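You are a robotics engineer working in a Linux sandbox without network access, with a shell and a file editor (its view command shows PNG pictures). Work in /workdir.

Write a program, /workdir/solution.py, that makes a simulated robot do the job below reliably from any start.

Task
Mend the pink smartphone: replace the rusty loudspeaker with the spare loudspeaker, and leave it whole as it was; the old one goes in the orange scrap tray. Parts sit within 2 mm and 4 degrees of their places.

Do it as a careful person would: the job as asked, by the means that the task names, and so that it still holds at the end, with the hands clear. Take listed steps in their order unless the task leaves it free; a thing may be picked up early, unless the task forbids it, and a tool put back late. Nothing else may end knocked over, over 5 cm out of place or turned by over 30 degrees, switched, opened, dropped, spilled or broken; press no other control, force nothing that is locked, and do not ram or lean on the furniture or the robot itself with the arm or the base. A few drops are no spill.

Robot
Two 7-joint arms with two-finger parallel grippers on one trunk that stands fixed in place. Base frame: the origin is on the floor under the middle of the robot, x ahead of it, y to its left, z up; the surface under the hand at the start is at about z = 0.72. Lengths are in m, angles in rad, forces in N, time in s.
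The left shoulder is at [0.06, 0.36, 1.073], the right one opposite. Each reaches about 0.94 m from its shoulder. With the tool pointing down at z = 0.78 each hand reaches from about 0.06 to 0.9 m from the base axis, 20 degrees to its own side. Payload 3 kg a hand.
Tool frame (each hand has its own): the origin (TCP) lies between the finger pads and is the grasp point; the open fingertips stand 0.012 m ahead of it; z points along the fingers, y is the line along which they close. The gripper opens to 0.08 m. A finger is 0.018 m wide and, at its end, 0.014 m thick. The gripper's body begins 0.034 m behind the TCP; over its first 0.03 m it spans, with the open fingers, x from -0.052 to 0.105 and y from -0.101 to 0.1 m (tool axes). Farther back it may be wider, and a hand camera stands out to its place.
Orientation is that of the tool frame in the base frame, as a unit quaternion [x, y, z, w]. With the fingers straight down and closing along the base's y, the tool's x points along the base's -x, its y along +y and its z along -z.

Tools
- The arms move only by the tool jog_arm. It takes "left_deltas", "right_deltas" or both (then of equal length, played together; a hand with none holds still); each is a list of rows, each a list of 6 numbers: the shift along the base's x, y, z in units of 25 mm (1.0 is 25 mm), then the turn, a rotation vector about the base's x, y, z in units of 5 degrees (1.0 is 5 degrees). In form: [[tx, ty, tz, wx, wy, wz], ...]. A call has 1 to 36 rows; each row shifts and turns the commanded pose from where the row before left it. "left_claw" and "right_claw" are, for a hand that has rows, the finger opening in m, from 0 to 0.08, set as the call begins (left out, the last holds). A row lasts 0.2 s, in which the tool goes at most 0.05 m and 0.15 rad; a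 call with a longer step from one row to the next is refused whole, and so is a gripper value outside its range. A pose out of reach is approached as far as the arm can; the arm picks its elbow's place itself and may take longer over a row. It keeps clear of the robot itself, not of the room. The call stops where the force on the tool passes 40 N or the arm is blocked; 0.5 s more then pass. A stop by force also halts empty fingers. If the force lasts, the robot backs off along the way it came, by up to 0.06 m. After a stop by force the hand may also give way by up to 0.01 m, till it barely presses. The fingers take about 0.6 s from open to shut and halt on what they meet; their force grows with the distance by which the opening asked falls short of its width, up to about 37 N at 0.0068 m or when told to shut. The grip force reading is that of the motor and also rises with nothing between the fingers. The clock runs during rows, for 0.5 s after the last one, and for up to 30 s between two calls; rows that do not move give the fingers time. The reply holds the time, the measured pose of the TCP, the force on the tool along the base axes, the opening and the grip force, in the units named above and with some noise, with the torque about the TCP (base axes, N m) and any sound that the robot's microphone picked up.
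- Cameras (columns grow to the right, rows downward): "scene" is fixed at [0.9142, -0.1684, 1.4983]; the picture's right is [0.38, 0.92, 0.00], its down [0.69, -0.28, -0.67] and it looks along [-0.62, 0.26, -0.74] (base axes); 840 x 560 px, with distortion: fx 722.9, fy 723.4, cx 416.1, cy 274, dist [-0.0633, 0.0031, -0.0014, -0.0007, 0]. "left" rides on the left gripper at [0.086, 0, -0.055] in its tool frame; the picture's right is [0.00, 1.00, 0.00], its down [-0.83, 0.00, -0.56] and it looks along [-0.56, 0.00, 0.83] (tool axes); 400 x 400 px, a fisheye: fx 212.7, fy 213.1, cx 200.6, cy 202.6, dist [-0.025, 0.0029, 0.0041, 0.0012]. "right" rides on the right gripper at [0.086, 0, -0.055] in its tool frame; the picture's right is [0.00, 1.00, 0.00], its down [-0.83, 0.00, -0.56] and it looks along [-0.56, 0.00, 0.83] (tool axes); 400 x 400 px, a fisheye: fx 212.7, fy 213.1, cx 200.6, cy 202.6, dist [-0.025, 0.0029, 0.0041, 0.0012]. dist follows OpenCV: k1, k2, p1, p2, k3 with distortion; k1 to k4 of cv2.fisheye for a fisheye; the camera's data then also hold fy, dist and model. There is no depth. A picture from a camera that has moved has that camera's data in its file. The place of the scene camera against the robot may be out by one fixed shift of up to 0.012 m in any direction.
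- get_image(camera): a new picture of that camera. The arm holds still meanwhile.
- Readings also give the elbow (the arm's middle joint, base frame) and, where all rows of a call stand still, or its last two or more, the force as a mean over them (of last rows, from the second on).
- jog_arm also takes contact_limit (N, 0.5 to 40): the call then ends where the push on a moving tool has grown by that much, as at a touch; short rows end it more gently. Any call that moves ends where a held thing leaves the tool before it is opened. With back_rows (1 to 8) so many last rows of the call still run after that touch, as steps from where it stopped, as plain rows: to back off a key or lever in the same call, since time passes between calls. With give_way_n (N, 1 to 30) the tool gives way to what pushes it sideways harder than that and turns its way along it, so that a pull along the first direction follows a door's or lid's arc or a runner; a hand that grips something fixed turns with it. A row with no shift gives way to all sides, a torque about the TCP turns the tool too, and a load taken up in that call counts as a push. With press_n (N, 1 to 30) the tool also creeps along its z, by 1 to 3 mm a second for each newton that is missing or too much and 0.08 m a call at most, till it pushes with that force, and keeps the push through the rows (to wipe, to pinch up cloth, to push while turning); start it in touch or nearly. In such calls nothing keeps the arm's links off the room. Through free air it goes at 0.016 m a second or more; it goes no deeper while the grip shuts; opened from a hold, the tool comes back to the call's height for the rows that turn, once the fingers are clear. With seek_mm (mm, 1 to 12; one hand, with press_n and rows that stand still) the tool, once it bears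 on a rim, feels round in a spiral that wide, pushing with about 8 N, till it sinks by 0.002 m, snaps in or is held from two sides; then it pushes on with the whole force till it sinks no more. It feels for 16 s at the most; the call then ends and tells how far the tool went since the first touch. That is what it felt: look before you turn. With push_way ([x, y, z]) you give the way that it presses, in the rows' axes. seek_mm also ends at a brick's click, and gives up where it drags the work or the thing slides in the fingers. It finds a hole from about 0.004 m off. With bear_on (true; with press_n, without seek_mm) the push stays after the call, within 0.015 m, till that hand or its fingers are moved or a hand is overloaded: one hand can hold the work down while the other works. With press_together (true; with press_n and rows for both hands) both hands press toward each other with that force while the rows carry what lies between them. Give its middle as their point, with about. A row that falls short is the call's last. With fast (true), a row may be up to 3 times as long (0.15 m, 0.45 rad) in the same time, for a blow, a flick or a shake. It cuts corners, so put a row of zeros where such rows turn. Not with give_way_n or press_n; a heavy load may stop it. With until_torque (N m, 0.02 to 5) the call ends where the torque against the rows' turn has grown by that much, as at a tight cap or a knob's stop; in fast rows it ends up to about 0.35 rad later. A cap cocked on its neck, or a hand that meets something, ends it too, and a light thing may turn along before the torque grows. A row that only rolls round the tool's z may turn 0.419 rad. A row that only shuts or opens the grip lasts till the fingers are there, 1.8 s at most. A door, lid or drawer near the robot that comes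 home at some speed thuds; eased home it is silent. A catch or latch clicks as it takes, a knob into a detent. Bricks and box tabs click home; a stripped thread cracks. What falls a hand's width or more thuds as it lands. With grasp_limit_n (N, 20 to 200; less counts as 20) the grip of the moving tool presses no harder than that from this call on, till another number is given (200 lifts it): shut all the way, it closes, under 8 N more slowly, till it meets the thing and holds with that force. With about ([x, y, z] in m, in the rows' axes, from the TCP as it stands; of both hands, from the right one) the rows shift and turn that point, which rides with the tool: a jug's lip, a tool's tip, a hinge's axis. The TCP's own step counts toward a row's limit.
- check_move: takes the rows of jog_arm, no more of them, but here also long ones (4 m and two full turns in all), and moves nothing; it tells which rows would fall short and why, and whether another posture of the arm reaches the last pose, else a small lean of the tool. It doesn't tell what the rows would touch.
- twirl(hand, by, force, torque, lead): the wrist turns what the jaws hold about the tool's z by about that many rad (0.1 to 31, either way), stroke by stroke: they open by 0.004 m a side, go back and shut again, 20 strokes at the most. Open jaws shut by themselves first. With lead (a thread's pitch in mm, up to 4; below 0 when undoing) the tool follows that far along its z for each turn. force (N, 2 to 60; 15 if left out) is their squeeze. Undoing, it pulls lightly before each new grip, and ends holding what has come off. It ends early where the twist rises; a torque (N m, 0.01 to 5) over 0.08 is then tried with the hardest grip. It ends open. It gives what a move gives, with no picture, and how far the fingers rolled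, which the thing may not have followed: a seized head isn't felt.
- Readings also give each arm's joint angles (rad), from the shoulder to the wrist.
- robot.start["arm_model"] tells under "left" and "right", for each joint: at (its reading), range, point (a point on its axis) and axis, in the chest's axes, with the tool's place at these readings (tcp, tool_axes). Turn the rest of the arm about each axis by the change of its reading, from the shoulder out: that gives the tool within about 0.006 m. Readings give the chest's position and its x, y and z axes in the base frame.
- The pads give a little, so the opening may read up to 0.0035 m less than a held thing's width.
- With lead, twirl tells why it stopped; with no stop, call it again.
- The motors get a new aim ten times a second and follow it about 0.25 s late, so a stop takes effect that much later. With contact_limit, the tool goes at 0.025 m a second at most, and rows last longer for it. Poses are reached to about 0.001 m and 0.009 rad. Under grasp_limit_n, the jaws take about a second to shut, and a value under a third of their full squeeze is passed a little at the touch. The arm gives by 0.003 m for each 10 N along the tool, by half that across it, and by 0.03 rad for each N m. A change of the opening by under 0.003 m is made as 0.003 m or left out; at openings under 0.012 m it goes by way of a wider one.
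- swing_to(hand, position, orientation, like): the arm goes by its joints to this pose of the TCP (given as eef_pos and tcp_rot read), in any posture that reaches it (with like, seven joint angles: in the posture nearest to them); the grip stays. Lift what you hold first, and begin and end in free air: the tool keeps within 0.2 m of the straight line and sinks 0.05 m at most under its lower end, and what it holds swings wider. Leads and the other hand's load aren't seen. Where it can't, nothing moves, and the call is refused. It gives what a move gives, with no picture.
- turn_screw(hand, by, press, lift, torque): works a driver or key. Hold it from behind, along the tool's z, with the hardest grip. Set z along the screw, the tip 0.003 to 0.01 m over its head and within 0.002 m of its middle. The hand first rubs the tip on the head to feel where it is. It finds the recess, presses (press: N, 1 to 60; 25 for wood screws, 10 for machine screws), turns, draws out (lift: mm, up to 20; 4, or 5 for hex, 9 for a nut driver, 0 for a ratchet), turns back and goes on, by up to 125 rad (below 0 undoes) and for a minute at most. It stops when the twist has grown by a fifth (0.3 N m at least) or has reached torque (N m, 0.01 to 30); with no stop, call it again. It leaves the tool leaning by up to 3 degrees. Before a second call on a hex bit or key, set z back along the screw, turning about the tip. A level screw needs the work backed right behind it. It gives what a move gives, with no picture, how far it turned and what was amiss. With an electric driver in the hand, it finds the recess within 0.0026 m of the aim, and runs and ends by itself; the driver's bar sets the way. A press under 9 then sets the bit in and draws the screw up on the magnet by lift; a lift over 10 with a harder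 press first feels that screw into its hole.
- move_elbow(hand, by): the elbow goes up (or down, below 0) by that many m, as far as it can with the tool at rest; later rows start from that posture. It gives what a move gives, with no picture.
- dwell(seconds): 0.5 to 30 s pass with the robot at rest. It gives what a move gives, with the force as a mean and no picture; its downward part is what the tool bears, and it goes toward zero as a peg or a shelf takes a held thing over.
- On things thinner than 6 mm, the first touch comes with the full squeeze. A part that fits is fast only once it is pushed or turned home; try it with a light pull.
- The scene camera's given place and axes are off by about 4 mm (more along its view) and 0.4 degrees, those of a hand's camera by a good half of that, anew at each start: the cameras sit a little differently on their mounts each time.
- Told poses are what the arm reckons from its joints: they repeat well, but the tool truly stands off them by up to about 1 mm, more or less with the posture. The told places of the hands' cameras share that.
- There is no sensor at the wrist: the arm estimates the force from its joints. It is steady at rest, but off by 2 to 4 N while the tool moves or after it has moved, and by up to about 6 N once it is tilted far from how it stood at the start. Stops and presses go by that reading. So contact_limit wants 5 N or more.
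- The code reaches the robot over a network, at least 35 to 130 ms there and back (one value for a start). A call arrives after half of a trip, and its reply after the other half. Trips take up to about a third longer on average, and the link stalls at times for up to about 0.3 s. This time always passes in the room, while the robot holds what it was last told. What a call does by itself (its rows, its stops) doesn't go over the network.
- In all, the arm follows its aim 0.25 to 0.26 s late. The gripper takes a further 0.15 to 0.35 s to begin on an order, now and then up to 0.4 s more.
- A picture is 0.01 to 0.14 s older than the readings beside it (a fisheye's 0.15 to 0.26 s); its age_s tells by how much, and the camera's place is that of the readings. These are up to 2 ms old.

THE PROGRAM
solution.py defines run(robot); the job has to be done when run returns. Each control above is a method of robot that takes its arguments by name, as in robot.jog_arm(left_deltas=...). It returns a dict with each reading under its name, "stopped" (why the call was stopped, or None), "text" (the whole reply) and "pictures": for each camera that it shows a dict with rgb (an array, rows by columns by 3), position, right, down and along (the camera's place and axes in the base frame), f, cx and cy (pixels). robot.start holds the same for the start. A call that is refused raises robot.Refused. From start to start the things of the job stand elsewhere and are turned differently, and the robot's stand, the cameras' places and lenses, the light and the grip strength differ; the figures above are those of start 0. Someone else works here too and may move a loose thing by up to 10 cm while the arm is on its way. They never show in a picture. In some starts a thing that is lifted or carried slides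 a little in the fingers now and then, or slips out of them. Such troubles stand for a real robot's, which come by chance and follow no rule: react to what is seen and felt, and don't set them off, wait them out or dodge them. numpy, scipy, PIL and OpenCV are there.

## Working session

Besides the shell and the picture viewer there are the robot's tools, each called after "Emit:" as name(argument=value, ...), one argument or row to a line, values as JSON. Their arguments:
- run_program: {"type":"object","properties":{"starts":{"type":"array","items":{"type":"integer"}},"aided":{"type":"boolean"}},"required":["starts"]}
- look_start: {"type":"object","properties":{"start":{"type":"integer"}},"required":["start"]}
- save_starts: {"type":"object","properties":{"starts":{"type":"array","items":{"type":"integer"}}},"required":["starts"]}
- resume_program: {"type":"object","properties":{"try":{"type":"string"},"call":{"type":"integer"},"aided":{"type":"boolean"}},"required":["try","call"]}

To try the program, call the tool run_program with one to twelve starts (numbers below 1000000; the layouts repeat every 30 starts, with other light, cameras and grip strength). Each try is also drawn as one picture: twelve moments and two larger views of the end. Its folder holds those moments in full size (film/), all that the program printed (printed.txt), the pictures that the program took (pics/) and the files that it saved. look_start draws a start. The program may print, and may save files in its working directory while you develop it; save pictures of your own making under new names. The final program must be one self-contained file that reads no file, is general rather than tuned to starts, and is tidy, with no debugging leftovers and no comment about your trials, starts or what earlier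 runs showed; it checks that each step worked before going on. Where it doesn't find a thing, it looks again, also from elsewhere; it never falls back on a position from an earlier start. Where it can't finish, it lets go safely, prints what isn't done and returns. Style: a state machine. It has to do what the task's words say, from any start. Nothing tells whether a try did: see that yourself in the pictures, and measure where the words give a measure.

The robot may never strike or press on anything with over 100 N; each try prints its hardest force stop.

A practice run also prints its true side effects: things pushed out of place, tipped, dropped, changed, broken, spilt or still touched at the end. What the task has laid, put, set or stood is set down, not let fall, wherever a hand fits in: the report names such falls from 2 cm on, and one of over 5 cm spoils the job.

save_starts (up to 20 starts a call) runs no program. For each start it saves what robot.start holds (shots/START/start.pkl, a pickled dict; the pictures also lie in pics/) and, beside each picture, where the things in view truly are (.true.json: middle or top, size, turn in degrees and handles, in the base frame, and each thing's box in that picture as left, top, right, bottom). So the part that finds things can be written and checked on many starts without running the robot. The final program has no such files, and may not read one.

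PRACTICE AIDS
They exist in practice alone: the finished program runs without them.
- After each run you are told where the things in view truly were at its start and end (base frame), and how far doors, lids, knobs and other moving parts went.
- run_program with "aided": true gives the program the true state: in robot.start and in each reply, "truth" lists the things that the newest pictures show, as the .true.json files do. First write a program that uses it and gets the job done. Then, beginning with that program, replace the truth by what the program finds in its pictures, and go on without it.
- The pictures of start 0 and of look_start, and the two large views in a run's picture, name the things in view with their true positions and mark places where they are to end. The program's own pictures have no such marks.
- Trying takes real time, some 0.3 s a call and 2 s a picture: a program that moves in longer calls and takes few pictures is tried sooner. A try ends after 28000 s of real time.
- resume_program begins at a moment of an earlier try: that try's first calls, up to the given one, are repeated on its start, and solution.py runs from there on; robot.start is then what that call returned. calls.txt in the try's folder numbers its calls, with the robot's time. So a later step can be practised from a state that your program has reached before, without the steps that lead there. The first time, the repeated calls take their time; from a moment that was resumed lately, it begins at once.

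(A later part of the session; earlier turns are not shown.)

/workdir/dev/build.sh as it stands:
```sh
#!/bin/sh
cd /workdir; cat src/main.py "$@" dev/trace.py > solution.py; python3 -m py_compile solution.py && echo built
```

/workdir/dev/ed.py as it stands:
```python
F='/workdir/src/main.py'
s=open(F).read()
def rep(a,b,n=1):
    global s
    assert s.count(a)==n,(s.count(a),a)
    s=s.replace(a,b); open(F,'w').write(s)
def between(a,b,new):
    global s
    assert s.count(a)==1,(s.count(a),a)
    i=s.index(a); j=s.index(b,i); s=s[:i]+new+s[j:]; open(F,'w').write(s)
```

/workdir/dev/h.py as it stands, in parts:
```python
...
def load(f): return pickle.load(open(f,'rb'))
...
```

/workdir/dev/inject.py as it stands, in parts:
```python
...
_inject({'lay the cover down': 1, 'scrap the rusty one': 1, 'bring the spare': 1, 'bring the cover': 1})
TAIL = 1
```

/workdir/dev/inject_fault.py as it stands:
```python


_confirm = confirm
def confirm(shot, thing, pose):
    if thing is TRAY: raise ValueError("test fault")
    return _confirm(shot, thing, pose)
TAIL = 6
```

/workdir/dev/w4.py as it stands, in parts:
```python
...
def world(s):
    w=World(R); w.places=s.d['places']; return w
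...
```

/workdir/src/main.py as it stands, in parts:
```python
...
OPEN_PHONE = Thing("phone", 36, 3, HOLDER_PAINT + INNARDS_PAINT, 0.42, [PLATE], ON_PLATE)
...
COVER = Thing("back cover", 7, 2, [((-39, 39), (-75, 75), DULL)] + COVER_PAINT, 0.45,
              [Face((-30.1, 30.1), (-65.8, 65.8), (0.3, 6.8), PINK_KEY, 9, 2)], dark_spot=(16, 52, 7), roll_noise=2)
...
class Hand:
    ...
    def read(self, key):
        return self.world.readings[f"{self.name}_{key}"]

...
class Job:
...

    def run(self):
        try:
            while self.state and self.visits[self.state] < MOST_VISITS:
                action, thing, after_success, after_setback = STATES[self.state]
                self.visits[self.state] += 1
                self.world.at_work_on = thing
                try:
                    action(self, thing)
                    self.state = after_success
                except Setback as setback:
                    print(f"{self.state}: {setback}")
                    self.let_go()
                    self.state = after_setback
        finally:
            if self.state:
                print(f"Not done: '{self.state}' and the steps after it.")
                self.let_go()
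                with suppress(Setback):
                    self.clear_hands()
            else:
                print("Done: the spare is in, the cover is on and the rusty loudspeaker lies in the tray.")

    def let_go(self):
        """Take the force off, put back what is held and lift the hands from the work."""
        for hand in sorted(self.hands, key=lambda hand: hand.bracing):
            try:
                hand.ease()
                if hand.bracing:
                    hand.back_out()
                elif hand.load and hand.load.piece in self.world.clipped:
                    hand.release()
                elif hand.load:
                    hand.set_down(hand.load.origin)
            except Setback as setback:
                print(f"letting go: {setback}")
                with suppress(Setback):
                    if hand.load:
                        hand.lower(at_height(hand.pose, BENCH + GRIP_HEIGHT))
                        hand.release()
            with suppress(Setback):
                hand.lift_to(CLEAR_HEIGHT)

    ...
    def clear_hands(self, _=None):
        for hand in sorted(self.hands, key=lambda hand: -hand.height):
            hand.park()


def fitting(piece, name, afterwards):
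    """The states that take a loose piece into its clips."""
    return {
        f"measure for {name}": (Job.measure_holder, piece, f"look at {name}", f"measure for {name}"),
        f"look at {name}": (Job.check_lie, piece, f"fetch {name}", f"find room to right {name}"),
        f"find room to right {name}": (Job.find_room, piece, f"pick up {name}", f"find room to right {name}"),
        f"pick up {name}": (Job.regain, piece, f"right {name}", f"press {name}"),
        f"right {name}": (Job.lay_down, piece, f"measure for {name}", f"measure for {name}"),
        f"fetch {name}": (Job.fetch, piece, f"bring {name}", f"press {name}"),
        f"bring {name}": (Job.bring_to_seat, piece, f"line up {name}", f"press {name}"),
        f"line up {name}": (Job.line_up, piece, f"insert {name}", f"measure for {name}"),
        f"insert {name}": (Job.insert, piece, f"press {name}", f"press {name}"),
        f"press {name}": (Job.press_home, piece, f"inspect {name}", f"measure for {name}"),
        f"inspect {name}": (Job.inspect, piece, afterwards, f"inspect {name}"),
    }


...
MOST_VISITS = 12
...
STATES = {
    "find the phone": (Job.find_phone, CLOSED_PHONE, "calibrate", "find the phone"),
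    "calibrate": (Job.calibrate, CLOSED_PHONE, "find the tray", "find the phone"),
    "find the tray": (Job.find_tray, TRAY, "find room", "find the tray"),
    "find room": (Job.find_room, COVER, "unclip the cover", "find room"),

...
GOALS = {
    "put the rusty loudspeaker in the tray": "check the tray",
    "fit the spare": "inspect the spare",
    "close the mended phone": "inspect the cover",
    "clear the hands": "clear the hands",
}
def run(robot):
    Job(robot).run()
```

```bash
cd /workdir && python3 - <<'E'
s=open('/workdir/src/main.py').read()
a=s.index('    def run(self):\n        try:'); b=s.index('    def let_go(self):')
s=s[:a]+'''    def run(self):
        try:
            while self.state and self.visits[self.state] < MOST_VISITS:
                self.state = self.step()
        except Exception as error:      # whatever the fault, the hands must still let go
            print(f"{self.state}: {error!r}")
        if not self.state:
            print("Done: the spare is in, the cover is on and the rusty loudspeaker lies in the tray.")
            return
        self.let_go()
        with suppress(Setback):
            self.clear_hands()
            self.passed.add("clear the hands")
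        print("Not done:", ", ".join(goal for goal, proof in GOALS.items() if proof not in self.passed))

    def step(self):
        """Carry out the present state and give the next one."""
        action, thing, after_success, after_setback = STATES[self.state]
        self.visits[self.state] += 1
        self.world.at_work_on = thing
        try:
            action(self, thing)
        except Setback as setback:
            print(f"{self.state}: {setback}")
            self.let_go()
            return after_setback
        self.passed.add(self.state)
        return after_success

'''+s[b:]
open('/workdir/src/main.py','w').write(s)
E
diff dev/main_v3.py src/main.py | grep -c '^[<>]'; grep -n "self.passed\|piece.name not in self.places\|LEAST_REACH\|untried = " src/main.py | cut -c1-110; dev/build.sh dev/inject_fault.py
```

```text
80
24:LEAST_REACH = 0.3               # the arm cannot fold its hand much nearer to the shoulder
462:    fits &= norm(abs(points[..., :2]) - SHOULDER, axis=-1) > LEAST_REACH
762:        self.state, self.visits, self.passed = next(iter(STATES)), Counter(), set()
776:            self.passed.add("clear the hands")
777:        print("Not done:", ", ".join(goal for goal, proof in GOALS.items() if proof not in self.passed))
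790:        self.passed.add(self.state)
893:        if piece not in self.spots or piece.name not in self.places:
905:        untried = [grip for grip in grips if min(apart(grip), default=1) > 0.006]
1069:        first_sight = piece.name not in self.places
built
```

Emit:
run_program(
  starts=[12],
  aided=true,
)

```text
start 12: the program ran to its end; ended at 215 s after 146 calls; force stops 0; side effects: none; picture: runs/030_start12/film.png
truly, at the start (base frame, m): spare loudspeaker middle [0.467, -0.274, 0.731], turned -106.0 degrees; pink back cover middle [0.55, -0.08, 0.758], turned -90.0 degrees; orange scrap tray top [0.52, 0.1, 0.724], turned -90.0 degrees; repair ticket middle [0.562, -0.345, 0.748], turned -90.0 degrees; loudspeaker rest middle [0.467, -0.274, 0.724], turned -106.0 degrees; orange scrap tray middle [0.52, 0.1, 0.732], turned -90.0 degrees; charge key middle [0.666, -0.275, 0.742], slid to -0.0 (shut 0.0, open 0.002); battery charger plug middle [0.71, -0.458, 0.805], turned -180.0 degrees; phone holder middle [0.55, -0.08, 0.74], turned -90.0 degrees; battery charger middle [0.705, -0.23, 0.732], turned -90.0 degrees; battery charger cord middle [0.722, -0.386, 0.732]; black circuit board middle [0.7, 0.135, 0.721], turned 82.0 degrees; gold glass back middle [0.705, 0.0, 0.728], turned -180.0 degrees; gold phone middle [0.705, 0.0, 0.723], turned -180.0 degrees; heat dial middle [0.848, -0.225, 0.75], turned to 0.0 degrees (shut 0.0, open 270.0); flat phone battery middle [0.78, -0.106, 0.722], turned 90.0 degrees
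truly, at the end (base frame, m): spare loudspeaker middle [0.467, -0.274, 0.731], turned -106.0 degrees; pink back cover middle [0.551, 0.245, 0.724], turned -90.0 degrees; rusty loudspeaker middle [0.549, -0.13, 0.758], turned -90.0 degrees; orange scrap tray top [0.52, 0.1, 0.724], turned -90.0 degrees; repair ticket middle [0.562, -0.345, 0.748], turned -90.0 degrees; battery charger plug middle [0.71, -0.458, 0.805], turned -180.0 degrees; loudspeaker rest middle [0.467, -0.274, 0.724], turned -106.0 degrees; microfibre cloth middle [0.696, 0.573, 0.723], its own corners [[0.764, 0.506, 0.723], [0.76, 0.636, 0.725], [0.631, 0.638, 0.723], [0.635, 0.508, 0.723]], 100% lying open; teal phone middle [0.715, 0.41, 0.724], turned 86.0 degrees; battery charger cord middle [0.722, -0.386, 0.732]; charge key middle [0.666, -0.275, 0.742], slid to -0.0 (shut 0.0, open 0.002); red phone middle [0.715, 0.3, 0.724], turned 98.0 degrees; battery charger middle [0.705, -0.23, 0.732], turned -90.0 degrees
truly, parts that move: charge key slides from 0 (shut) to 2 (open) mm: -0 at the start, -0 to -0 on the way, -0 at the end; heat dial turns from 0 (shut) to 270 (open) degrees: 0 at the start, 0 to 0 on the way, 0 at the end; alcohol pump dish slides from 0 (shut) to 4 (open) mm: -0 at the start, -0 to -0 on the way, -0 at the end; flat phone battery lead turns from -10 (shut) to 170 (open) degrees: -0.1 at the start, -0.1 to -0.1 on the way, -0.1 at the end
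scrap the rusty one: ValueError('test fault')
Not done: put the rusty loudspeaker in the tray, fit the spare, close the mended phone
```

```bash
cd /workdir && cp src/main.py solution.py && cp src/main.py dev/main_v4.py && python3 -m py_compile solution.py && awk 'length>120' solution.py | wc -l && grep -c "truth\|open(\|pickle" solution.py
```

```text
0
0
```

Emit:
run_program(
  starts=[120,126,127,130,133,136,139],
)

```text
start 120: the program ran to its end; ended at 376 s after 273 calls; force stops 1, the hardest at 40 N; side effects: none; picture: runs/031_start120/film.png
truly, at the start (base frame, m): spare loudspeaker middle [0.415, -0.225, 0.731], turned -69.0 degrees; pink back cover middle [0.5, -0.03, 0.758], turned -90.0 degrees; orange scrap tray top [0.47, 0.15, 0.724], turned -90.0 degrees; battery charger plug middle [0.66, -0.408, 0.805], turned -180.0 degrees; repair ticket middle [0.512, -0.295, 0.748], turned -90.0 degrees; battery charger cord middle [0.672, -0.336, 0.732]; charge key middle [0.616, -0.225, 0.742], slid to -0.0 (shut 0.0, open 0.002); orange scrap tray middle [0.47, 0.15, 0.732], turned -90.0 degrees; battery charger middle [0.655, -0.18, 0.732], turned -90.0 degrees; loudspeaker rest middle [0.415, -0.225, 0.724], turned -69.0 degrees; phone holder middle [0.5, -0.03, 0.74], turned -90.0 degrees; black circuit board middle [0.65, 0.185, 0.721], turned 82.0 degrees; phone hot plate plug middle [0.89, -0.408, 0.805], turned -180.0 degrees; gold glass back middle [0.655, 0.05, 0.728], turned -180.0 degrees; gold phone middle [0.655, 0.05, 0.723], turned -180.0 degrees; heat dial middle [0.798, -0.175, 0.75], turned to 0.0 degrees (shut 0.0, open 270.0)
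truly, at the end (base frame, m): pink back cover middle [0.5, -0.03, 0.758], turned -90.0 degrees; rusty loudspeaker middle [0.47, 0.152, 0.727], turned -89.0 degrees; orange scrap tray top [0.47, 0.15, 0.724], turned -90.0 degrees; battery charger plug middle [0.66, -0.408, 0.805], turned -180.0 degrees; repair ticket middle [0.512, -0.295, 0.748], turned -90.0 degrees; teal phone middle [0.665, 0.46, 0.724], turned 86.0 degrees; red phone middle [0.665, 0.35, 0.724], turned 98.0 degrees; battery charger cord middle [0.672, -0.336, 0.732]; loudspeaker rest middle [0.415, -0.225, 0.724], turned -69.0 degrees; charge key middle [0.616, -0.225, 0.742], slid to -0.0 (shut 0.0, open 0.002); orange scrap tray middle [0.47, 0.15, 0.732], turned -90.0 degrees
truly, parts that move: charge key slides from 0 (shut) to 2 (open) mm: -0 at the start, -0 to -0 on the way, -0 at the end; heat dial turns from 0 (shut) to 270 (open) degrees: 0 at the start, 0 to 0 on the way, 0 at the end; alcohol pump dish slides from 0 (shut) to 4 (open) mm: -0 at the start, -0 to -0 on the way, -0 at the end; flat phone battery lead turns from -10 (shut) to 170 (open) degrees: -0.1 at the start, -0.1 to -0.1 on the way, -0.1 at the end; new phone battery pull tab turns from -9 (shut) to 180 (open) degrees: -9 at the start, -9 to -9 on the way, -9 at the end; charger spring pin slides from 0 (shut) to 1 (open) mm: -0 at the start, -0 to -0 on the way, -0 at the end
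Done: the spare is in, the cover is on and the rusty loudspeaker lies in the tray.

start 126: the program ran to its end; ended at 369 s after 272 calls; force stops 0; side effects: none; picture: runs/031_start126/film.png
truly, at the start (base frame, m): spare loudspeaker middle [0.349, -0.099, 0.731], turned -95.0 degrees; pink back cover middle [0.4, 0.07, 0.758], turned -90.0 degrees; orange scrap tray top [0.37, 0.25, 0.724], turned -90.0 degrees; black circuit board middle [0.55, 0.285, 0.721], turned 82.0 degrees; charge key middle [0.516, -0.125, 0.742], slid to -0.0 (shut 0.0, open 0.002); orange scrap tray middle [0.37, 0.25, 0.732], turned -90.0 degrees; loudspeaker rest middle [0.349, -0.099, 0.724], turned -95.0 degrees; repair ticket middle [0.412, -0.195, 0.748], turned -90.0 degrees; phone holder middle [0.4, 0.07, 0.74], turned -90.0 degrees; battery charger middle [0.555, -0.08, 0.732], turned -90.0 degrees; red phone middle [0.565, 0.45, 0.724], turned 98.0 degrees; gold glass back middle [0.555, 0.15, 0.728], turned -180.0 degrees; gold phone middle [0.555, 0.15, 0.723], turned -180.0 degrees; alcohol pump dish middle [0.7, 0.135, 0.805], slid to -0.0 (shut 0.0, open 0.004); battery charger plug middle [0.56, -0.308, 0.805], turned -180.0 degrees; wipes box middle [0.748, 0.295, 0.761], turned 133.0 degrees
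truly, at the end (base frame, m): pink back cover middle [0.4, 0.07, 0.758], turned -90.0 degrees; rusty loudspeaker middle [0.37, 0.25, 0.727], turned -90.0 degrees; orange scrap tray top [0.37, 0.25, 0.724], turned -90.0 degrees; red phone middle [0.565, 0.45, 0.724], turned 98.0 degrees; teal phone middle [0.565, 0.56, 0.724], turned 86.0 degrees; battery charger plug middle [0.56, -0.308, 0.805], turned -180.0 degrees; black circuit board middle [0.55, 0.285, 0.721], turned 82.0 degrees; orange scrap tray middle [0.37, 0.25, 0.732], turned -90.0 degrees; battery charger cord middle [0.572, -0.236, 0.732]; steel screw dish middle [0.735, 0.495, 0.728], turned 90.0 degrees; repair ticket middle [0.412, -0.195, 0.748], turned -90.0 degrees; white back cover middle [0.735, 0.635, 0.722], turned 94.0 degrees; wipes box middle [0.748, 0.295, 0.761], turned 133.0 degrees; phone hot plate plug middle [0.79, -0.308, 0.805], turned -180.0 degrees; blue flux box middle [0.789, 0.356, 0.75], turned 134.0 degrees; black port tester middle [0.748, 0.295, 0.736], turned 136.0 degrees
truly, parts that move: charge key slides from 0 (shut) to 2 (open) mm: -0 at the start, -0 to -0 on the way, -0 at the end; alcohol pump dish slides from 0 (shut) to 4 (open) mm: -0 at the start, -0 to -0 on the way, -0 at the end; heat dial turns from 0 (shut) to 270 (open) degrees: 0 at the start, 0 to 0 on the way, 0 at the end; hot plate power key slides from 0 (shut) to 2 (open) mm: -0 at the start, -0 to -0 on the way, -0 at the end; flat phone battery lead turns from -10 (shut) to 170 (open) degrees: -0.1 at the start, -0.1 to -0.1 on the way, -0.1 at the end; new phone battery pull tab turns from -9 (shut) to 180 (open) degrees: -9 at the start, -9 to -9 on the way, -9 at the end; charger spring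 pin slides from 0 (shut) to 1 (open) mm: -0 at the start, -0 to -0 on the way, -0 at the end
Done: the spare is in, the cover is on and the rusty loudspeaker lies in the tray.

start 127: the program ran to its end; ended at 380 s after 271 calls; force stops 0; side effects: none; picture: runs/031_start127/film.png
truly, at the start (base frame, m): spare loudspeaker middle [0.411, -0.165, 0.731], turned -125.0 degrees; pink back cover middle [0.5, 0.02, 0.758], turned -90.0 degrees; orange scrap tray top [0.47, 0.2, 0.724], turned -90.0 degrees; black circuit board middle [0.65, 0.235, 0.721], turned 82.0 degrees; battery charger plug middle [0.66, -0.358, 0.805], turned -180.0 degrees; orange scrap tray middle [0.47, 0.2, 0.732], turned -90.0 degrees; charge key middle [0.616, -0.175, 0.742], slid to -0.0 (shut 0.0, open 0.002); repair ticket middle [0.512, -0.245, 0.748], turned -90.0 degrees; red phone middle [0.665, 0.4, 0.724], turned 98.0 degrees; gold glass back middle [0.655, 0.1, 0.728], turned -180.0 degrees; gold phone middle [0.655, 0.1, 0.723], turned -180.0 degrees; battery charger middle [0.655, -0.13, 0.732], turned -90.0 degrees; battery charger cord middle [0.672, -0.286, 0.732]; alcohol pump dish middle [0.8, 0.085, 0.805], slid to -0.0 (shut 0.0, open 0.004); wipes box middle [0.848, 0.245, 0.761], turned 133.0 degrees; alcohol dispenser middle [0.8, 0.085, 0.759], turned -90.0 degrees
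truly, at the end (base frame, m): pink back cover middle [0.5, 0.02, 0.758], turned -90.0 degrees; rusty loudspeaker middle [0.471, 0.2, 0.727], turned -90.0 degrees; orange scrap tray top [0.47, 0.2, 0.724], turned -90.0 degrees; battery charger plug middle [0.66, -0.358, 0.805], turned -180.0 degrees; red phone middle [0.665, 0.4, 0.724], turned 98.0 degrees; repair ticket middle [0.512, -0.245, 0.748], turned -90.0 degrees; orange scrap tray middle [0.47, 0.2, 0.732], turned -90.0 degrees; battery charger cord middle [0.672, -0.286, 0.732]; loudspeaker rest middle [0.411, -0.165, 0.724], turned -125.0 degrees; black circuit board middle [0.65, 0.235, 0.721], turned 82.0 degrees; charge key middle [0.616, -0.175, 0.742], slid to -0.0 (shut 0.0, open 0.002)
truly, parts that move: charge key slides from 0 (shut) to 2 (open) mm: -0 at the start, -0 to -0 on the way, -0 at the end; alcohol pump dish slides from 0 (shut) to 4 (open) mm: -0 at the start, -0 to -0 on the way, -0 at the end; heat dial turns from 0 (shut) to 270 (open) degrees: 0 at the start, 0 to 0 on the way, 0 at the end; flat phone battery lead turns from -10 (shut) to 170 (open) degrees: -0.1 at the start, -0.1 to -0.1 on the way, -0.1 at the end; charger spring pin slides from 0 (shut) to 1 (open) mm: -0 at the start, -0 to -0 on the way, -0 at the end
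lay the cover down: the back cover slipped out of the fingers
check the laid cover: the cover does not lie flat on the bench
Done: the spare is in, the cover is on and the rusty loudspeaker lies in the tray.

start 130: the program ran to its end; ended at 356 s after 247 calls; force stops 0; side effects: none; picture: runs/031_start130/film.png
truly, at the start (base frame, m): spare loudspeaker middle [0.601, -0.23, 0.731], turned -113.0 degrees; pink back cover middle [0.55, -0.08, 0.758], turned -90.0 degrees; orange scrap tray top [0.52, 0.1, 0.724], turned -90.0 degrees; orange scrap tray middle [0.52, 0.1, 0.732], turned -90.0 degrees; repair ticket middle [0.562, -0.345, 0.748], turned -90.0 degrees; black circuit board middle [0.7, 0.135, 0.721], turned 82.0 degrees; gold glass back middle [0.705, 0.0, 0.728], turned -180.0 degrees; gold phone middle [0.705, 0.0, 0.723], turned -180.0 degrees; loudspeaker rest middle [0.601, -0.23, 0.724], turned -113.0 degrees; phone holder middle [0.55, -0.08, 0.74], turned -90.0 degrees; red phone middle [0.715, 0.3, 0.724], turned 98.0 degrees; battery charger plug middle [0.71, -0.458, 0.805], turned -180.0 degrees; charge key middle [0.666, -0.275, 0.742], slid to -0.0 (shut 0.0, open 0.002); alcohol pump dish middle [0.85, -0.015, 0.805], slid to -0.0 (shut 0.0, open 0.004); battery charger middle [0.705, -0.23, 0.732], turned -90.0 degrees; battery charger cord middle [0.722, -0.386, 0.732]
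truly, at the end (base frame, m): pink back cover middle [0.55, -0.08, 0.758], turned -90.0 degrees; rusty loudspeaker middle [0.52, 0.101, 0.727], turned -90.0 degrees; orange scrap tray top [0.52, 0.1, 0.724], turned -90.0 degrees; repair ticket middle [0.562, -0.345, 0.748], turned -90.0 degrees; battery charger plug middle [0.71, -0.458, 0.805], turned -180.0 degrees; microfibre cloth middle [0.696, 0.573, 0.723], its own corners [[0.764, 0.506, 0.723], [0.76, 0.636, 0.725], [0.631, 0.638, 0.723], [0.635, 0.508, 0.723]], 100% lying open; teal phone middle [0.715, 0.41, 0.724], turned 86.0 degrees; battery charger cord middle [0.722, -0.386, 0.732]; charge key middle [0.666, -0.275, 0.742], slid to -0.0 (shut 0.0, open 0.002); loudspeaker rest middle [0.601, -0.23, 0.724], turned -113.0 degrees; red phone middle [0.715, 0.3, 0.724], turned 98.0 degrees; battery charger middle [0.705, -0.23, 0.732], turned -90.0 degrees
truly, parts that move: charge key slides from 0 (shut) to 2 (open) mm: -0 at the start, -0 to -0 on the way, -0 at the end; alcohol pump dish slides from 0 (shut) to 4 (open) mm: -0 at the start, -0 to -0 on the way, -0 at the end; flat phone battery lead turns from -10 (shut) to 170 (open) degrees: -0.1 at the start, -0.1 to -0.1 on the way, -0.1 at the end; heat dial turns from 0 (shut) to 270 (open) degrees: 0 at the start, 0 to 0 on the way, 0 at the end; hot plate power key slides from 0 (shut) to 2 (open) mm: -0 at the start, -0 to -0 on the way, -0 at the end; charger spring pin slides from 0 (shut) to 1 (open) mm: -0 at the start, -0 to -0 on the way, -0 at the end
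Done: the spare is in, the cover is on and the rusty loudspeaker lies in the tray.

start 133: the program ran to its end; ended at 404 s after 300 calls; force stops 2, the hardest at 40 N; side effects: none; picture: runs/031_start133/film.png
truly, at the start (base frame, m): spare loudspeaker middle [0.475, -0.28, 0.731], turned -103.0 degrees; pink back cover middle [0.55, -0.13, 0.758], turned -90.0 degrees; orange scrap tray top [0.52, 0.05, 0.724], turned -90.0 degrees; repair ticket middle [0.562, -0.395, 0.748], turned -90.0 degrees; battery charger plug middle [0.71, -0.508, 0.805], turned -180.0 degrees; charge key middle [0.666, -0.325, 0.742], slid to -0.0 (shut 0.0, open 0.002); loudspeaker rest middle [0.475, -0.28, 0.724], turned -103.0 degrees; battery charger middle [0.705, -0.28, 0.732], turned -90.0 degrees; battery charger cord middle [0.722, -0.436, 0.732]; orange scrap tray middle [0.52, 0.05, 0.732], turned -90.0 degrees; phone holder middle [0.55, -0.13, 0.74], turned -90.0 degrees; heat dial middle [0.848, -0.275, 0.75], turned to 0.0 degrees (shut 0.0, open 270.0); flat phone battery lead middle [0.801, -0.208, 0.723], turned to -0.1 degrees (shut -10.0, open 170.0); flat phone battery middle [0.78, -0.156, 0.722], turned 90.0 degrees; phone hot plate plug middle [0.94, -0.508, 0.805], turned -180.0 degrees
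truly, at the end (base frame, m): pink back cover middle [0.55, -0.13, 0.758], turned -90.0 degrees; rusty loudspeaker middle [0.52, 0.05, 0.727], turned -89.0 degrees; orange scrap tray top [0.52, 0.05, 0.724], turned -90.0 degrees; repair ticket middle [0.562, -0.395, 0.748], turned -90.0 degrees; battery charger plug middle [0.71, -0.508, 0.805], turned -180.0 degrees; loudspeaker rest middle [0.475, -0.28, 0.724], turned -103.0 degrees; charge key middle [0.666, -0.325, 0.742], slid to -0.0 (shut 0.0, open 0.002); battery charger cord middle [0.722, -0.436, 0.732]; teal phone middle [0.715, 0.36, 0.724], turned 86.0 degrees; battery charger middle [0.705, -0.28, 0.732], turned -90.0 degrees; red phone middle [0.715, 0.25, 0.724], turned 98.0 degrees
truly, parts that move: charge key slides from 0 (shut) to 2 (open) mm: -0 at the start, -0 to -0 on the way, -0 at the end; heat dial turns from 0 (shut) to 270 (open) degrees: 0 at the start, 0 to 0 on the way, 0 at the end; flat phone battery lead turns from -10 (shut) to 170 (open) degrees: -0.1 at the start, -0.1 to -0.1 on the way, -0.1 at the end; alcohol pump dish slides from 0 (shut) to 4 (open) mm: -0 at the start, -0 to -0 on the way, -0 at the end; charger spring pin slides from 0 (shut) to 1 (open) mm: -0 at the start, -0 to -0 on the way, -0 at the end
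fetch the cover: something is in the fingers' way at the back cover
press the cover: the back cover does not lie on its seat
Done: the spare is in, the cover is on and the rusty loudspeaker lies in the tray.

start 136: the program ran to its end; ended at 359 s after 261 calls; force stops 0; side effects: none; picture: runs/031_start136/film.png
truly, at the start (base frame, m): spare loudspeaker middle [0.44, -0.121, 0.731], turned -74.0 degrees; pink back cover middle [0.5, 0.02, 0.758], turned -90.0 degrees; orange scrap tray top [0.47, 0.2, 0.724], turned -90.0 degrees; battery charger plug middle [0.66, -0.358, 0.805], turned -180.0 degrees; orange scrap tray middle [0.47, 0.2, 0.732], turned -90.0 degrees; black circuit board middle [0.65, 0.235, 0.721], turned 82.0 degrees; charge key middle [0.616, -0.175, 0.742], slid to -0.0 (shut 0.0, open 0.002); battery charger cord middle [0.672, -0.286, 0.732]; repair ticket middle [0.512, -0.245, 0.748], turned -90.0 degrees; battery charger middle [0.655, -0.13, 0.732], turned -90.0 degrees; gold glass back middle [0.655, 0.1, 0.728], turned -180.0 degrees; gold phone middle [0.655, 0.1, 0.723], turned -180.0 degrees; red phone middle [0.665, 0.4, 0.724], turned 98.0 degrees; alcohol pump dish middle [0.8, 0.085, 0.805], slid to -0.0 (shut 0.0, open 0.004); heat dial middle [0.798, -0.125, 0.75], turned to 0.0 degrees (shut 0.0, open 270.0); phone hot plate plug middle [0.89, -0.358, 0.805], turned -180.0 degrees
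truly, at the end (base frame, m): pink back cover middle [0.5, 0.02, 0.758], turned -90.0 degrees; rusty loudspeaker middle [0.47, 0.201, 0.727], turned -90.0 degrees; orange scrap tray top [0.47, 0.2, 0.724], turned -90.0 degrees; battery charger plug middle [0.66, -0.358, 0.805], turned -180.0 degrees; teal phone middle [0.665, 0.51, 0.724], turned 86.0 degrees; red phone middle [0.665, 0.4, 0.724], turned 98.0 degrees; repair ticket middle [0.512, -0.245, 0.748], turned -90.0 degrees; microfibre cloth middle [0.646, 0.673, 0.723], its own corners [[0.714, 0.606, 0.723], [0.71, 0.736, 0.725], [0.581, 0.737, 0.723], [0.585, 0.608, 0.723]], 100% lying open; orange scrap tray middle [0.47, 0.2, 0.732], turned -90.0 degrees; battery charger cord middle [0.672, -0.286, 0.732]; black circuit board middle [0.65, 0.235, 0.721], turned 82.0 degrees; charge key middle [0.616, -0.175, 0.742], slid to -0.0 (shut 0.0, open 0.002)
truly, parts that move: charge key slides from 0 (shut) to 2 (open) mm: -0 at the start, -0 to -0 on the way, -0 at the end; alcohol pump dish slides from 0 (shut) to 4 (open) mm: -0 at the start, -0 to -0 on the way, -0 at the end; heat dial turns from 0 (shut) to 270 (open) degrees: 0 at the start, 0 to 0 on the way, 0 at the end; flat phone battery lead turns from -10 (shut) to 170 (open) degrees: -0.1 at the start, -0.1 to -0.1 on the way, -0.1 at the end; charger spring pin slides from 0 (shut) to 1 (open) mm: -0 at the start, -0 to -0 on the way, -0 at the end
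Done: the spare is in, the cover is on and the rusty loudspeaker lies in the tray.

start 139: the program ran to its end; ended at 386 s after 267 calls; force stops 1, the hardest at 40 N; side effects: none; picture: runs/031_start139/film.png
truly, at the start (base frame, m): spare loudspeaker middle [0.479, -0.177, 0.731], turned -111.0 degrees; pink back cover middle [0.45, -0.03, 0.758], turned -90.0 degrees; orange scrap tray top [0.42, 0.15, 0.724], turned -90.0 degrees; black circuit board middle [0.6, 0.185, 0.721], turned 82.0 degrees; orange scrap tray middle [0.42, 0.15, 0.732], turned -90.0 degrees; repair ticket middle [0.462, -0.295, 0.748], turned -90.0 degrees; charge key middle [0.566, -0.225, 0.742], slid to -0.0 (shut 0.0, open 0.002); loudspeaker rest middle [0.479, -0.177, 0.724], turned -111.0 degrees; gold glass back middle [0.605, 0.05, 0.728], turned -180.0 degrees; battery charger plug middle [0.61, -0.408, 0.805], turned -180.0 degrees; gold phone middle [0.605, 0.05, 0.723], turned -180.0 degrees; battery charger middle [0.605, -0.18, 0.732], turned -90.0 degrees; alcohol pump dish middle [0.75, 0.035, 0.805], slid to -0.0 (shut 0.0, open 0.004); red phone middle [0.615, 0.35, 0.724], turned 98.0 degrees; battery charger cord middle [0.622, -0.336, 0.732]; wipes box middle [0.798, 0.195, 0.761], turned 133.0 degrees
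truly, at the end (base frame, m): pink back cover middle [0.449, -0.03, 0.758], turned -90.0 degrees; rusty loudspeaker middle [0.42, 0.151, 0.727], turned -90.0 degrees; orange scrap tray top [0.42, 0.15, 0.724], turned -90.0 degrees; teal phone middle [0.615, 0.46, 0.724], turned 86.0 degrees; repair ticket middle [0.462, -0.295, 0.748], turned -90.0 degrees; microfibre cloth middle [0.596, 0.623, 0.723], its own corners [[0.665, 0.556, 0.723], [0.661, 0.686, 0.725], [0.531, 0.687, 0.723], [0.535, 0.558, 0.723]], 100% lying open; red phone middle [0.615, 0.35, 0.724], turned 98.0 degrees; battery charger cord middle [0.622, -0.336, 0.732]; charge key middle [0.566, -0.225, 0.742], slid to -0.0 (shut 0.0, open 0.002); new phone battery pull tab middle [0.733, 0.64, 0.722], turned to -9.0 degrees (shut -9.0, open 180.0); loudspeaker rest middle [0.479, -0.177, 0.724], turned -111.0 degrees; new phone battery middle [0.732, 0.68, 0.722], turned -180.0 degrees; white back cover middle [0.785, 0.535, 0.722], turned 94.0 degrees; battery charger middle [0.605, -0.18, 0.732], turned -90.0 degrees; orange scrap tray middle [0.42, 0.15, 0.732], turned -90.0 degrees; steel screw dish middle [0.785, 0.395, 0.728], turned 90.0 degrees
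truly, parts that move: charge key slides from 0 (shut) to 2 (open) mm: -0 at the start, -0 to -0 on the way, -0 at the end; alcohol pump dish slides from 0 (shut) to 4 (open) mm: -0 at the start, -0 to -0 on the way, -0 at the end; hot plate power key slides from 0 (shut) to 2 (open) mm: -0 at the start, -0 to -0 on the way, -0 at the end; heat dial turns from 0 (shut) to 270 (open) degrees: 0 at the start, 0 to 0 on the way, 0 at the end; flat phone battery lead turns from -10 (shut) to 170 (open) degrees: -0.1 at the start, -0.1 to -0.1 on the way, -0.1 at the end; new phone battery pull tab turns from -9 (shut) to 180 (open) degrees: -9 at the start, -9 to -9 on the way, -9 at the end; charger spring pin slides from 0 (shut) to 1 (open) mm: -0 at the start, -0 to -0 on the way, -0 at the end
Done: the spare is in, the cover is on and the rusty loudspeaker lies in the tray.
```

```bash
cd /workdir && ls runs/031_start133/pics | grep png | tail -22 | tr '\n' ' '; echo; sed -n '225,262p' runs/031_start133/calls.txt | awk '{printf "%s:%s:%s ",$1,$2,substr($4,1,3)}'
```

```text
250_right.png 252_right.png 254_right.png 261_left.png 263_left.png 266_left.png 268_left.png 270_left.png 281_left.png 283_left.png 285_left.png 287_left.png 291_left.png 293_left.png 296_left.png 298_left.png 300_left.png 308_left.png 331_left.png 333_left.png 335_left.png 337_left.png 
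225:309.8:jog 226:309.8:get 227:311.2:jog 228:311.2:get 229:313.5:jog 230:314.6:jog 231:314.7:get 232:316.0:jog 233:316.1:get 234:319.2:jog 235:319.2:get 236:321.4:jog 237:322.6:jog 238:323.5:jog 239:324.5:jog 240:327.7:jog 241:328.5:jog 242:329.6:jog 243:331.8:jog 244:333.1:jog 245:333.2:get 246:334.5:jog 247:334.6:get 248:337.9:jog 249:337.9:get 250:339.2:jog 251:339.3:get 252:341.8:jog 253:345.1:jog 254:345.2:get 255:346.5:jog 256:346.6:get 257:349.2:jog 258:350.4:jog 259:350.4:get 260:351.8:jog 261:351.8:get 262:354.8:jog 
```

View /workdir/runs/031_start133/film.png

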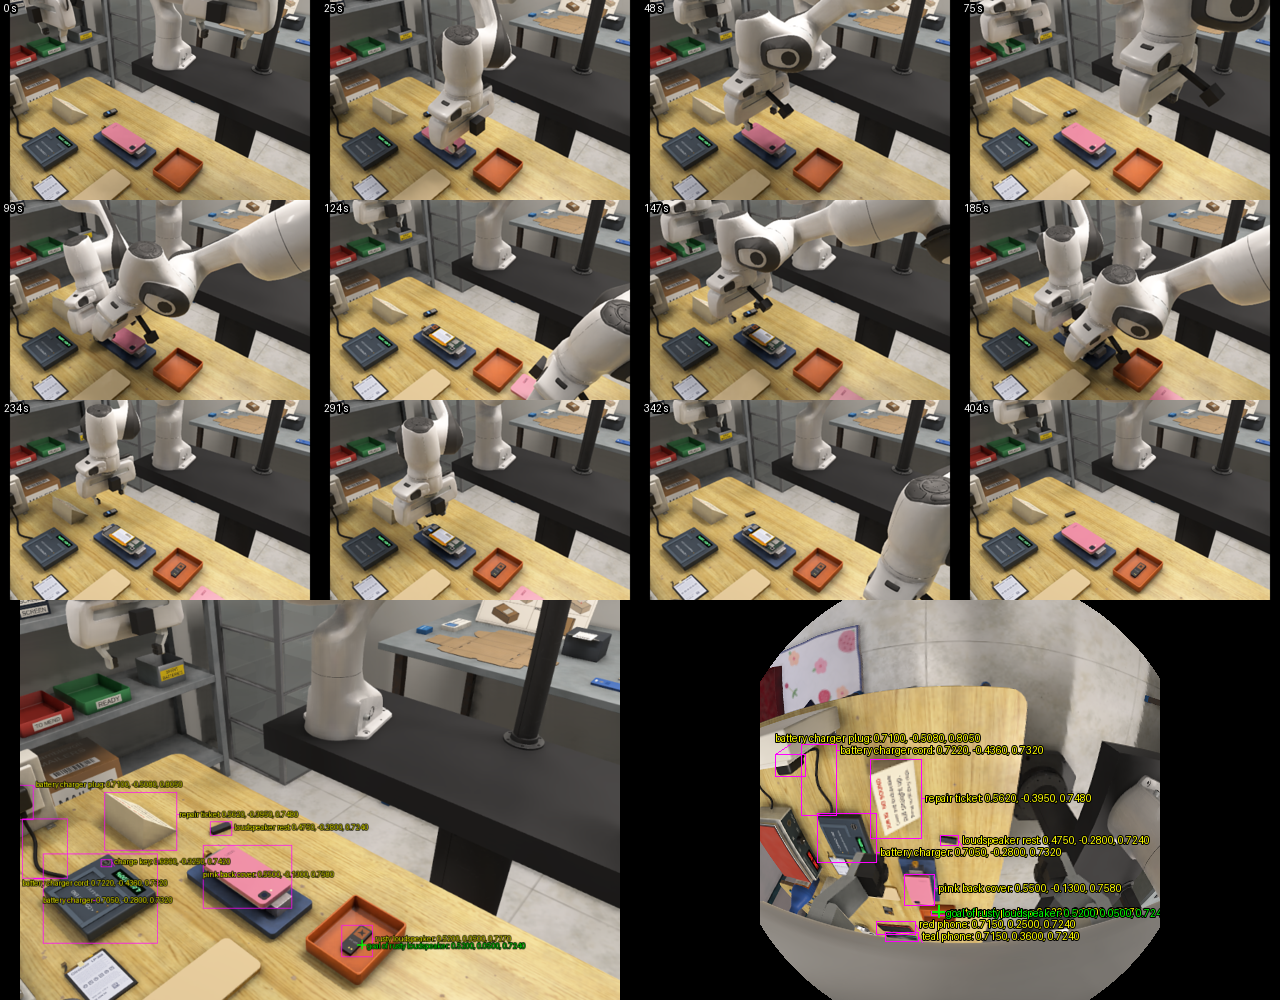

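```bash
cd /workdir && python3 - <<'E'
import cv2,json,numpy as np
d='runs/031_start133/pics/'
ns=['268','270','281','283','296']
cv2.imwrite('dev/m.png',np.hstack([cv2.resize(cv2.imread(d+n+'_left.png'),(300,300)) for n in ns]))
for n in ns: print(n,json.load(open(d+n+'_left.json'))['position'])
E
```

```text
268 [0.5494, 0.2771, 0.8545]
270 [0.5497, 0.2761, 0.8353]
281 [0.5502, 0.2058, 0.8549]
283 [0.5502, 0.2768, 0.856]
296 [0.5798, 0.2771, 0.8551]
```

View /workdir/dev/m.png

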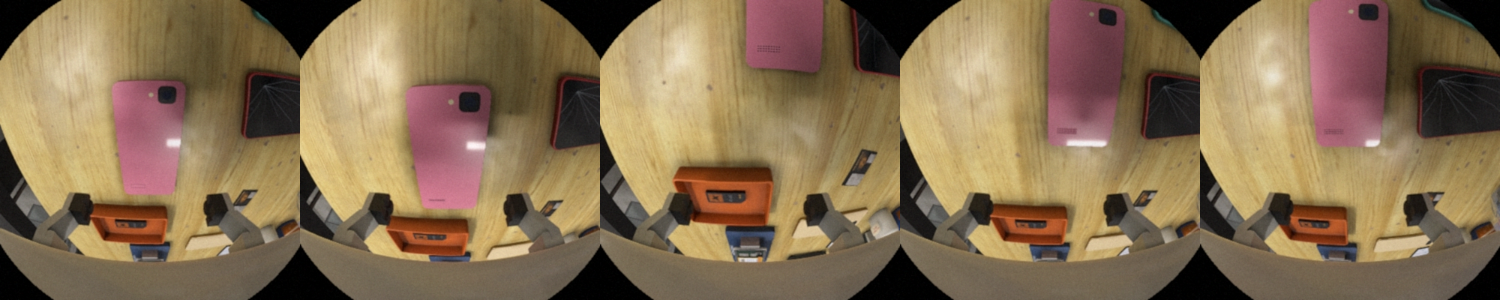

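```bash
cd /workdir/dev && python3 - <<'E'
from ed import *
rep('''(Job.measure_holder, piece, f"look at {name}", f"measure for {name}"),''','''(Job.measure_holder, piece, f"look at {name}", f"find room to right {name}"),''',1)
E
cd .. && sed -e "s/^_inject(.*/_inject({'bring the cover': 1})/" -e "s/^RANGE = .*/RANGE = {'bring the cover': (0.8, 0.9)}/" -e "s/^TAIL = 1/TAIL = 8/" dev/inject.py > dev/inject_hide.py && cat >> dev/inject_hide.py <<'E'
_measure = Job.measure
def _measure2(self, hand, thing, guess):
    pose = _measure(self, hand, thing, guess)
    if thing is OPEN_PHONE and self.state == 'measure for the cover' and norm((self.places[COVER.name] - self.holder)[:2, 3]) < 0.15:
        return None
    return pose
Job.measure = _measure2
E
dev/build.sh dev/inject_hide.py
```

```text
built
```

Emit:
run_program(
  starts=[1,15],
  aided=true,
)

```text
start 1: the program ran to its end; ended at 475 s after 343 calls; force stops 1, the hardest at 40 N; side effects: none; picture: runs/032_start1/film.png
truly, at the start (base frame, m): spare loudspeaker middle [0.336, -0.112, 0.731], turned -64.0 degrees; pink back cover middle [0.45, -0.03, 0.758], turned -90.0 degrees; orange scrap tray top [0.42, 0.15, 0.724], turned -90.0 degrees; battery charger plug middle [0.61, -0.408, 0.805], turned -180.0 degrees; charge key middle [0.566, -0.225, 0.742], slid to -0.0 (shut 0.0, open 0.002); alcohol pump dish middle [0.75, 0.035, 0.805], slid to -0.0 (shut 0.0, open 0.004); battery charger middle [0.605, -0.18, 0.732], turned -90.0 degrees; repair ticket middle [0.462, -0.295, 0.748], turned -90.0 degrees; black circuit board middle [0.6, 0.185, 0.721], turned 82.0 degrees; battery charger cord middle [0.622, -0.336, 0.732]; hot plate power key middle [0.755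, -0.233, 0.753], slid to -0.0 (shut 0.0, open 0.002); gold glass back middle [0.605, 0.05, 0.728], turned -180.0 degrees; heat dial middle [0.748, -0.175, 0.75], turned to 0.0 degrees (shut 0.0, open 270.0); gold phone middle [0.605, 0.05, 0.723], turned -180.0 degrees; screen cleaner spray trigger middle [0.891, 0.025, 0.9], turned to -0.0 degrees (shut 0.0, open 20.0); wipes box middle [0.798, 0.195, 0.761], turned 133.0 degrees
truly, at the end (base frame, m): pink back cover middle [0.45, -0.03, 0.758], turned -90.0 degrees; rusty loudspeaker middle [0.421, 0.151, 0.727], turned -90.0 degrees; orange scrap tray top [0.42, 0.15, 0.724], turned -90.0 degrees; teal phone middle [0.615, 0.46, 0.724], turned 86.0 degrees; repair ticket middle [0.462, -0.295, 0.748], turned -90.0 degrees; red phone middle [0.615, 0.35, 0.724], turned 98.0 degrees; battery charger cord middle [0.622, -0.336, 0.732]; charge key middle [0.566, -0.225, 0.742], slid to -0.0 (shut 0.0, open 0.002); orange scrap tray middle [0.42, 0.15, 0.732], turned -90.0 degrees; steel screw dish middle [0.785, 0.395, 0.728], turned 90.0 degrees; battery charger middle [0.605, -0.18, 0.732], turned -90.0 degrees; black circuit board middle [0.6, 0.185, 0.721], turned 82.0 degrees; phone hot plate plug middle [0.84, -0.408, 0.805], turned -180.0 degrees
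truly, parts that move: charge key slides from 0 (shut) to 2 (open) mm: -0 at the start, -0 to -0 on the way, -0 at the end; alcohol pump dish slides from 0 (shut) to 4 (open) mm: -0 at the start, -0 to -0 on the way, -0 at the end; hot plate power key slides from 0 (shut) to 2 (open) mm: -0 at the start, -0 to -0 on the way, -0 at the end; heat dial turns from 0 (shut) to 270 (open) degrees: 0 at the start, 0 to 0 on the way, 0 at the end; screen cleaner spray trigger turns from 0 (shut) to 20 (open) degrees: -0 at the start, -0 to -0 on the way, -0 at the end; flat phone battery lead turns from -10 (shut) to 170 (open) degrees: -0.1 at the start, -0.1 to -0.1 on the way, -0.1 at the end; new phone battery pull tab turns from -9 (shut) to 180 (open) degrees: -9 at the start, -9 to -9 on the way, -9 at the end; charger spring pin slides from 0 (shut) to 1 (open) mm: -0 at the start, -0 to -0 on the way, -0 at the end
  DROP in 'bring the cover' at [ 0. 67. 46.]
bring the cover: the back cover slipped out of the fingers
press the cover: the back cover does not lie on its seat
measure for the cover: the phone is nowhere to be seen
Done: the spare is in, the cover is on and the rusty loudspeaker lies in the tray.

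start 15: the program ran to its end; ended at 488 s after 348 calls; force stops 0; side effects: none; picture: runs/032_start15/film.png
truly, at the start (base frame, m): spare loudspeaker middle [0.451, -0.123, 0.731], turned -121.0 degrees; pink back cover middle [0.55, -0.08, 0.758], turned -90.0 degrees; orange scrap tray top [0.52, 0.1, 0.724], turned -90.0 degrees; repair ticket middle [0.562, -0.345, 0.748], turned -90.0 degrees; battery charger plug middle [0.71, -0.458, 0.805], turned -180.0 degrees; charge key middle [0.666, -0.275, 0.742], slid to -0.0 (shut 0.0, open 0.002); orange scrap tray middle [0.52, 0.1, 0.732], turned -90.0 degrees; battery charger cord middle [0.722, -0.386, 0.732]; battery charger middle [0.705, -0.23, 0.732], turned -90.0 degrees; black circuit board middle [0.7, 0.135, 0.721], turned 82.0 degrees; gold glass back middle [0.705, 0.0, 0.728], turned -180.0 degrees; gold phone middle [0.705, 0.0, 0.723], turned -180.0 degrees; phone holder middle [0.55, -0.08, 0.74], turned -90.0 degrees; loudspeaker rest middle [0.451, -0.123, 0.724], turned -121.0 degrees; red phone middle [0.715, 0.3, 0.724], turned 98.0 degrees; alcohol pump dish middle [0.85, -0.015, 0.805], slid to -0.0 (shut 0.0, open 0.004)
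truly, at the end (base frame, m): pink back cover middle [0.55, -0.08, 0.758], turned -90.0 degrees; rusty loudspeaker middle [0.52, 0.1, 0.727], turned -90.0 degrees; orange scrap tray top [0.52, 0.1, 0.724], turned -90.0 degrees; repair ticket middle [0.562, -0.345, 0.748], turned -90.0 degrees; battery charger plug middle [0.71, -0.458, 0.805], turned -180.0 degrees; microfibre cloth middle [0.696, 0.573, 0.723], its own corners [[0.764, 0.506, 0.723], [0.76, 0.636, 0.725], [0.631, 0.638, 0.723], [0.635, 0.508, 0.723]], 100% lying open; teal phone middle [0.715, 0.41, 0.724], turned 86.0 degrees; battery charger cord middle [0.722, -0.386, 0.732]; charge key middle [0.666, -0.275, 0.742], slid to -0.0 (shut 0.0, open 0.002); red phone middle [0.715, 0.3, 0.724], turned 98.0 degrees; battery charger middle [0.705, -0.23, 0.732], turned -90.0 degrees
truly, parts that move: charge key slides from 0 (shut) to 2 (open) mm: -0 at the start, -0 to -0 on the way, -0 at the end; alcohol pump dish slides from 0 (shut) to 4 (open) mm: -0 at the start, -0 to -0 on the way, -0 at the end; heat dial turns from 0 (shut) to 270 (open) degrees: 0 at the start, 0 to 0 on the way, 0 at the end; flat phone battery lead turns from -10 (shut) to 170 (open) degrees: -0.1 at the start, -0.1 to -0.1 on the way, -0.1 at the end; hot plate power key slides from 0 (shut) to 2 (open) mm: -0 at the start, -0 to -0 on the way, -0 at the end; charger spring pin slides from 0 (shut) to 1 (open) mm: -0 at the start, -0 to -0 on the way, -0 at the end
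  DROP in 'bring the cover' at [ 0. 65. 46.]
bring the cover: the back cover slipped out of the fingers
press the cover: the back cover does not lie on its seat
measure for the cover: the phone is nowhere to be seen
Done: the spare is in, the cover is on and the rusty loudspeaker lies in the tray.
```

```bash
cd /workdir && cp src/main.py solution.py && cp src/main.py dev/main_v5.py && python3 -m py_compile solution.py && awk 'length>120' solution.py | wc -l; grep -c "truth\|open(\|pickle\|dev " solution.py; diff dev/main_v4.py solution.py | cut -c1-140
```

```text
0
0
1148c1148
<         f"measure for {name}": (Job.measure_holder, piece, f"look at {name}", f"measure for {name}"),
---
>         f"measure for {name}": (Job.measure_holder, piece, f"look at {name}", f"find room to right {name}"),
```

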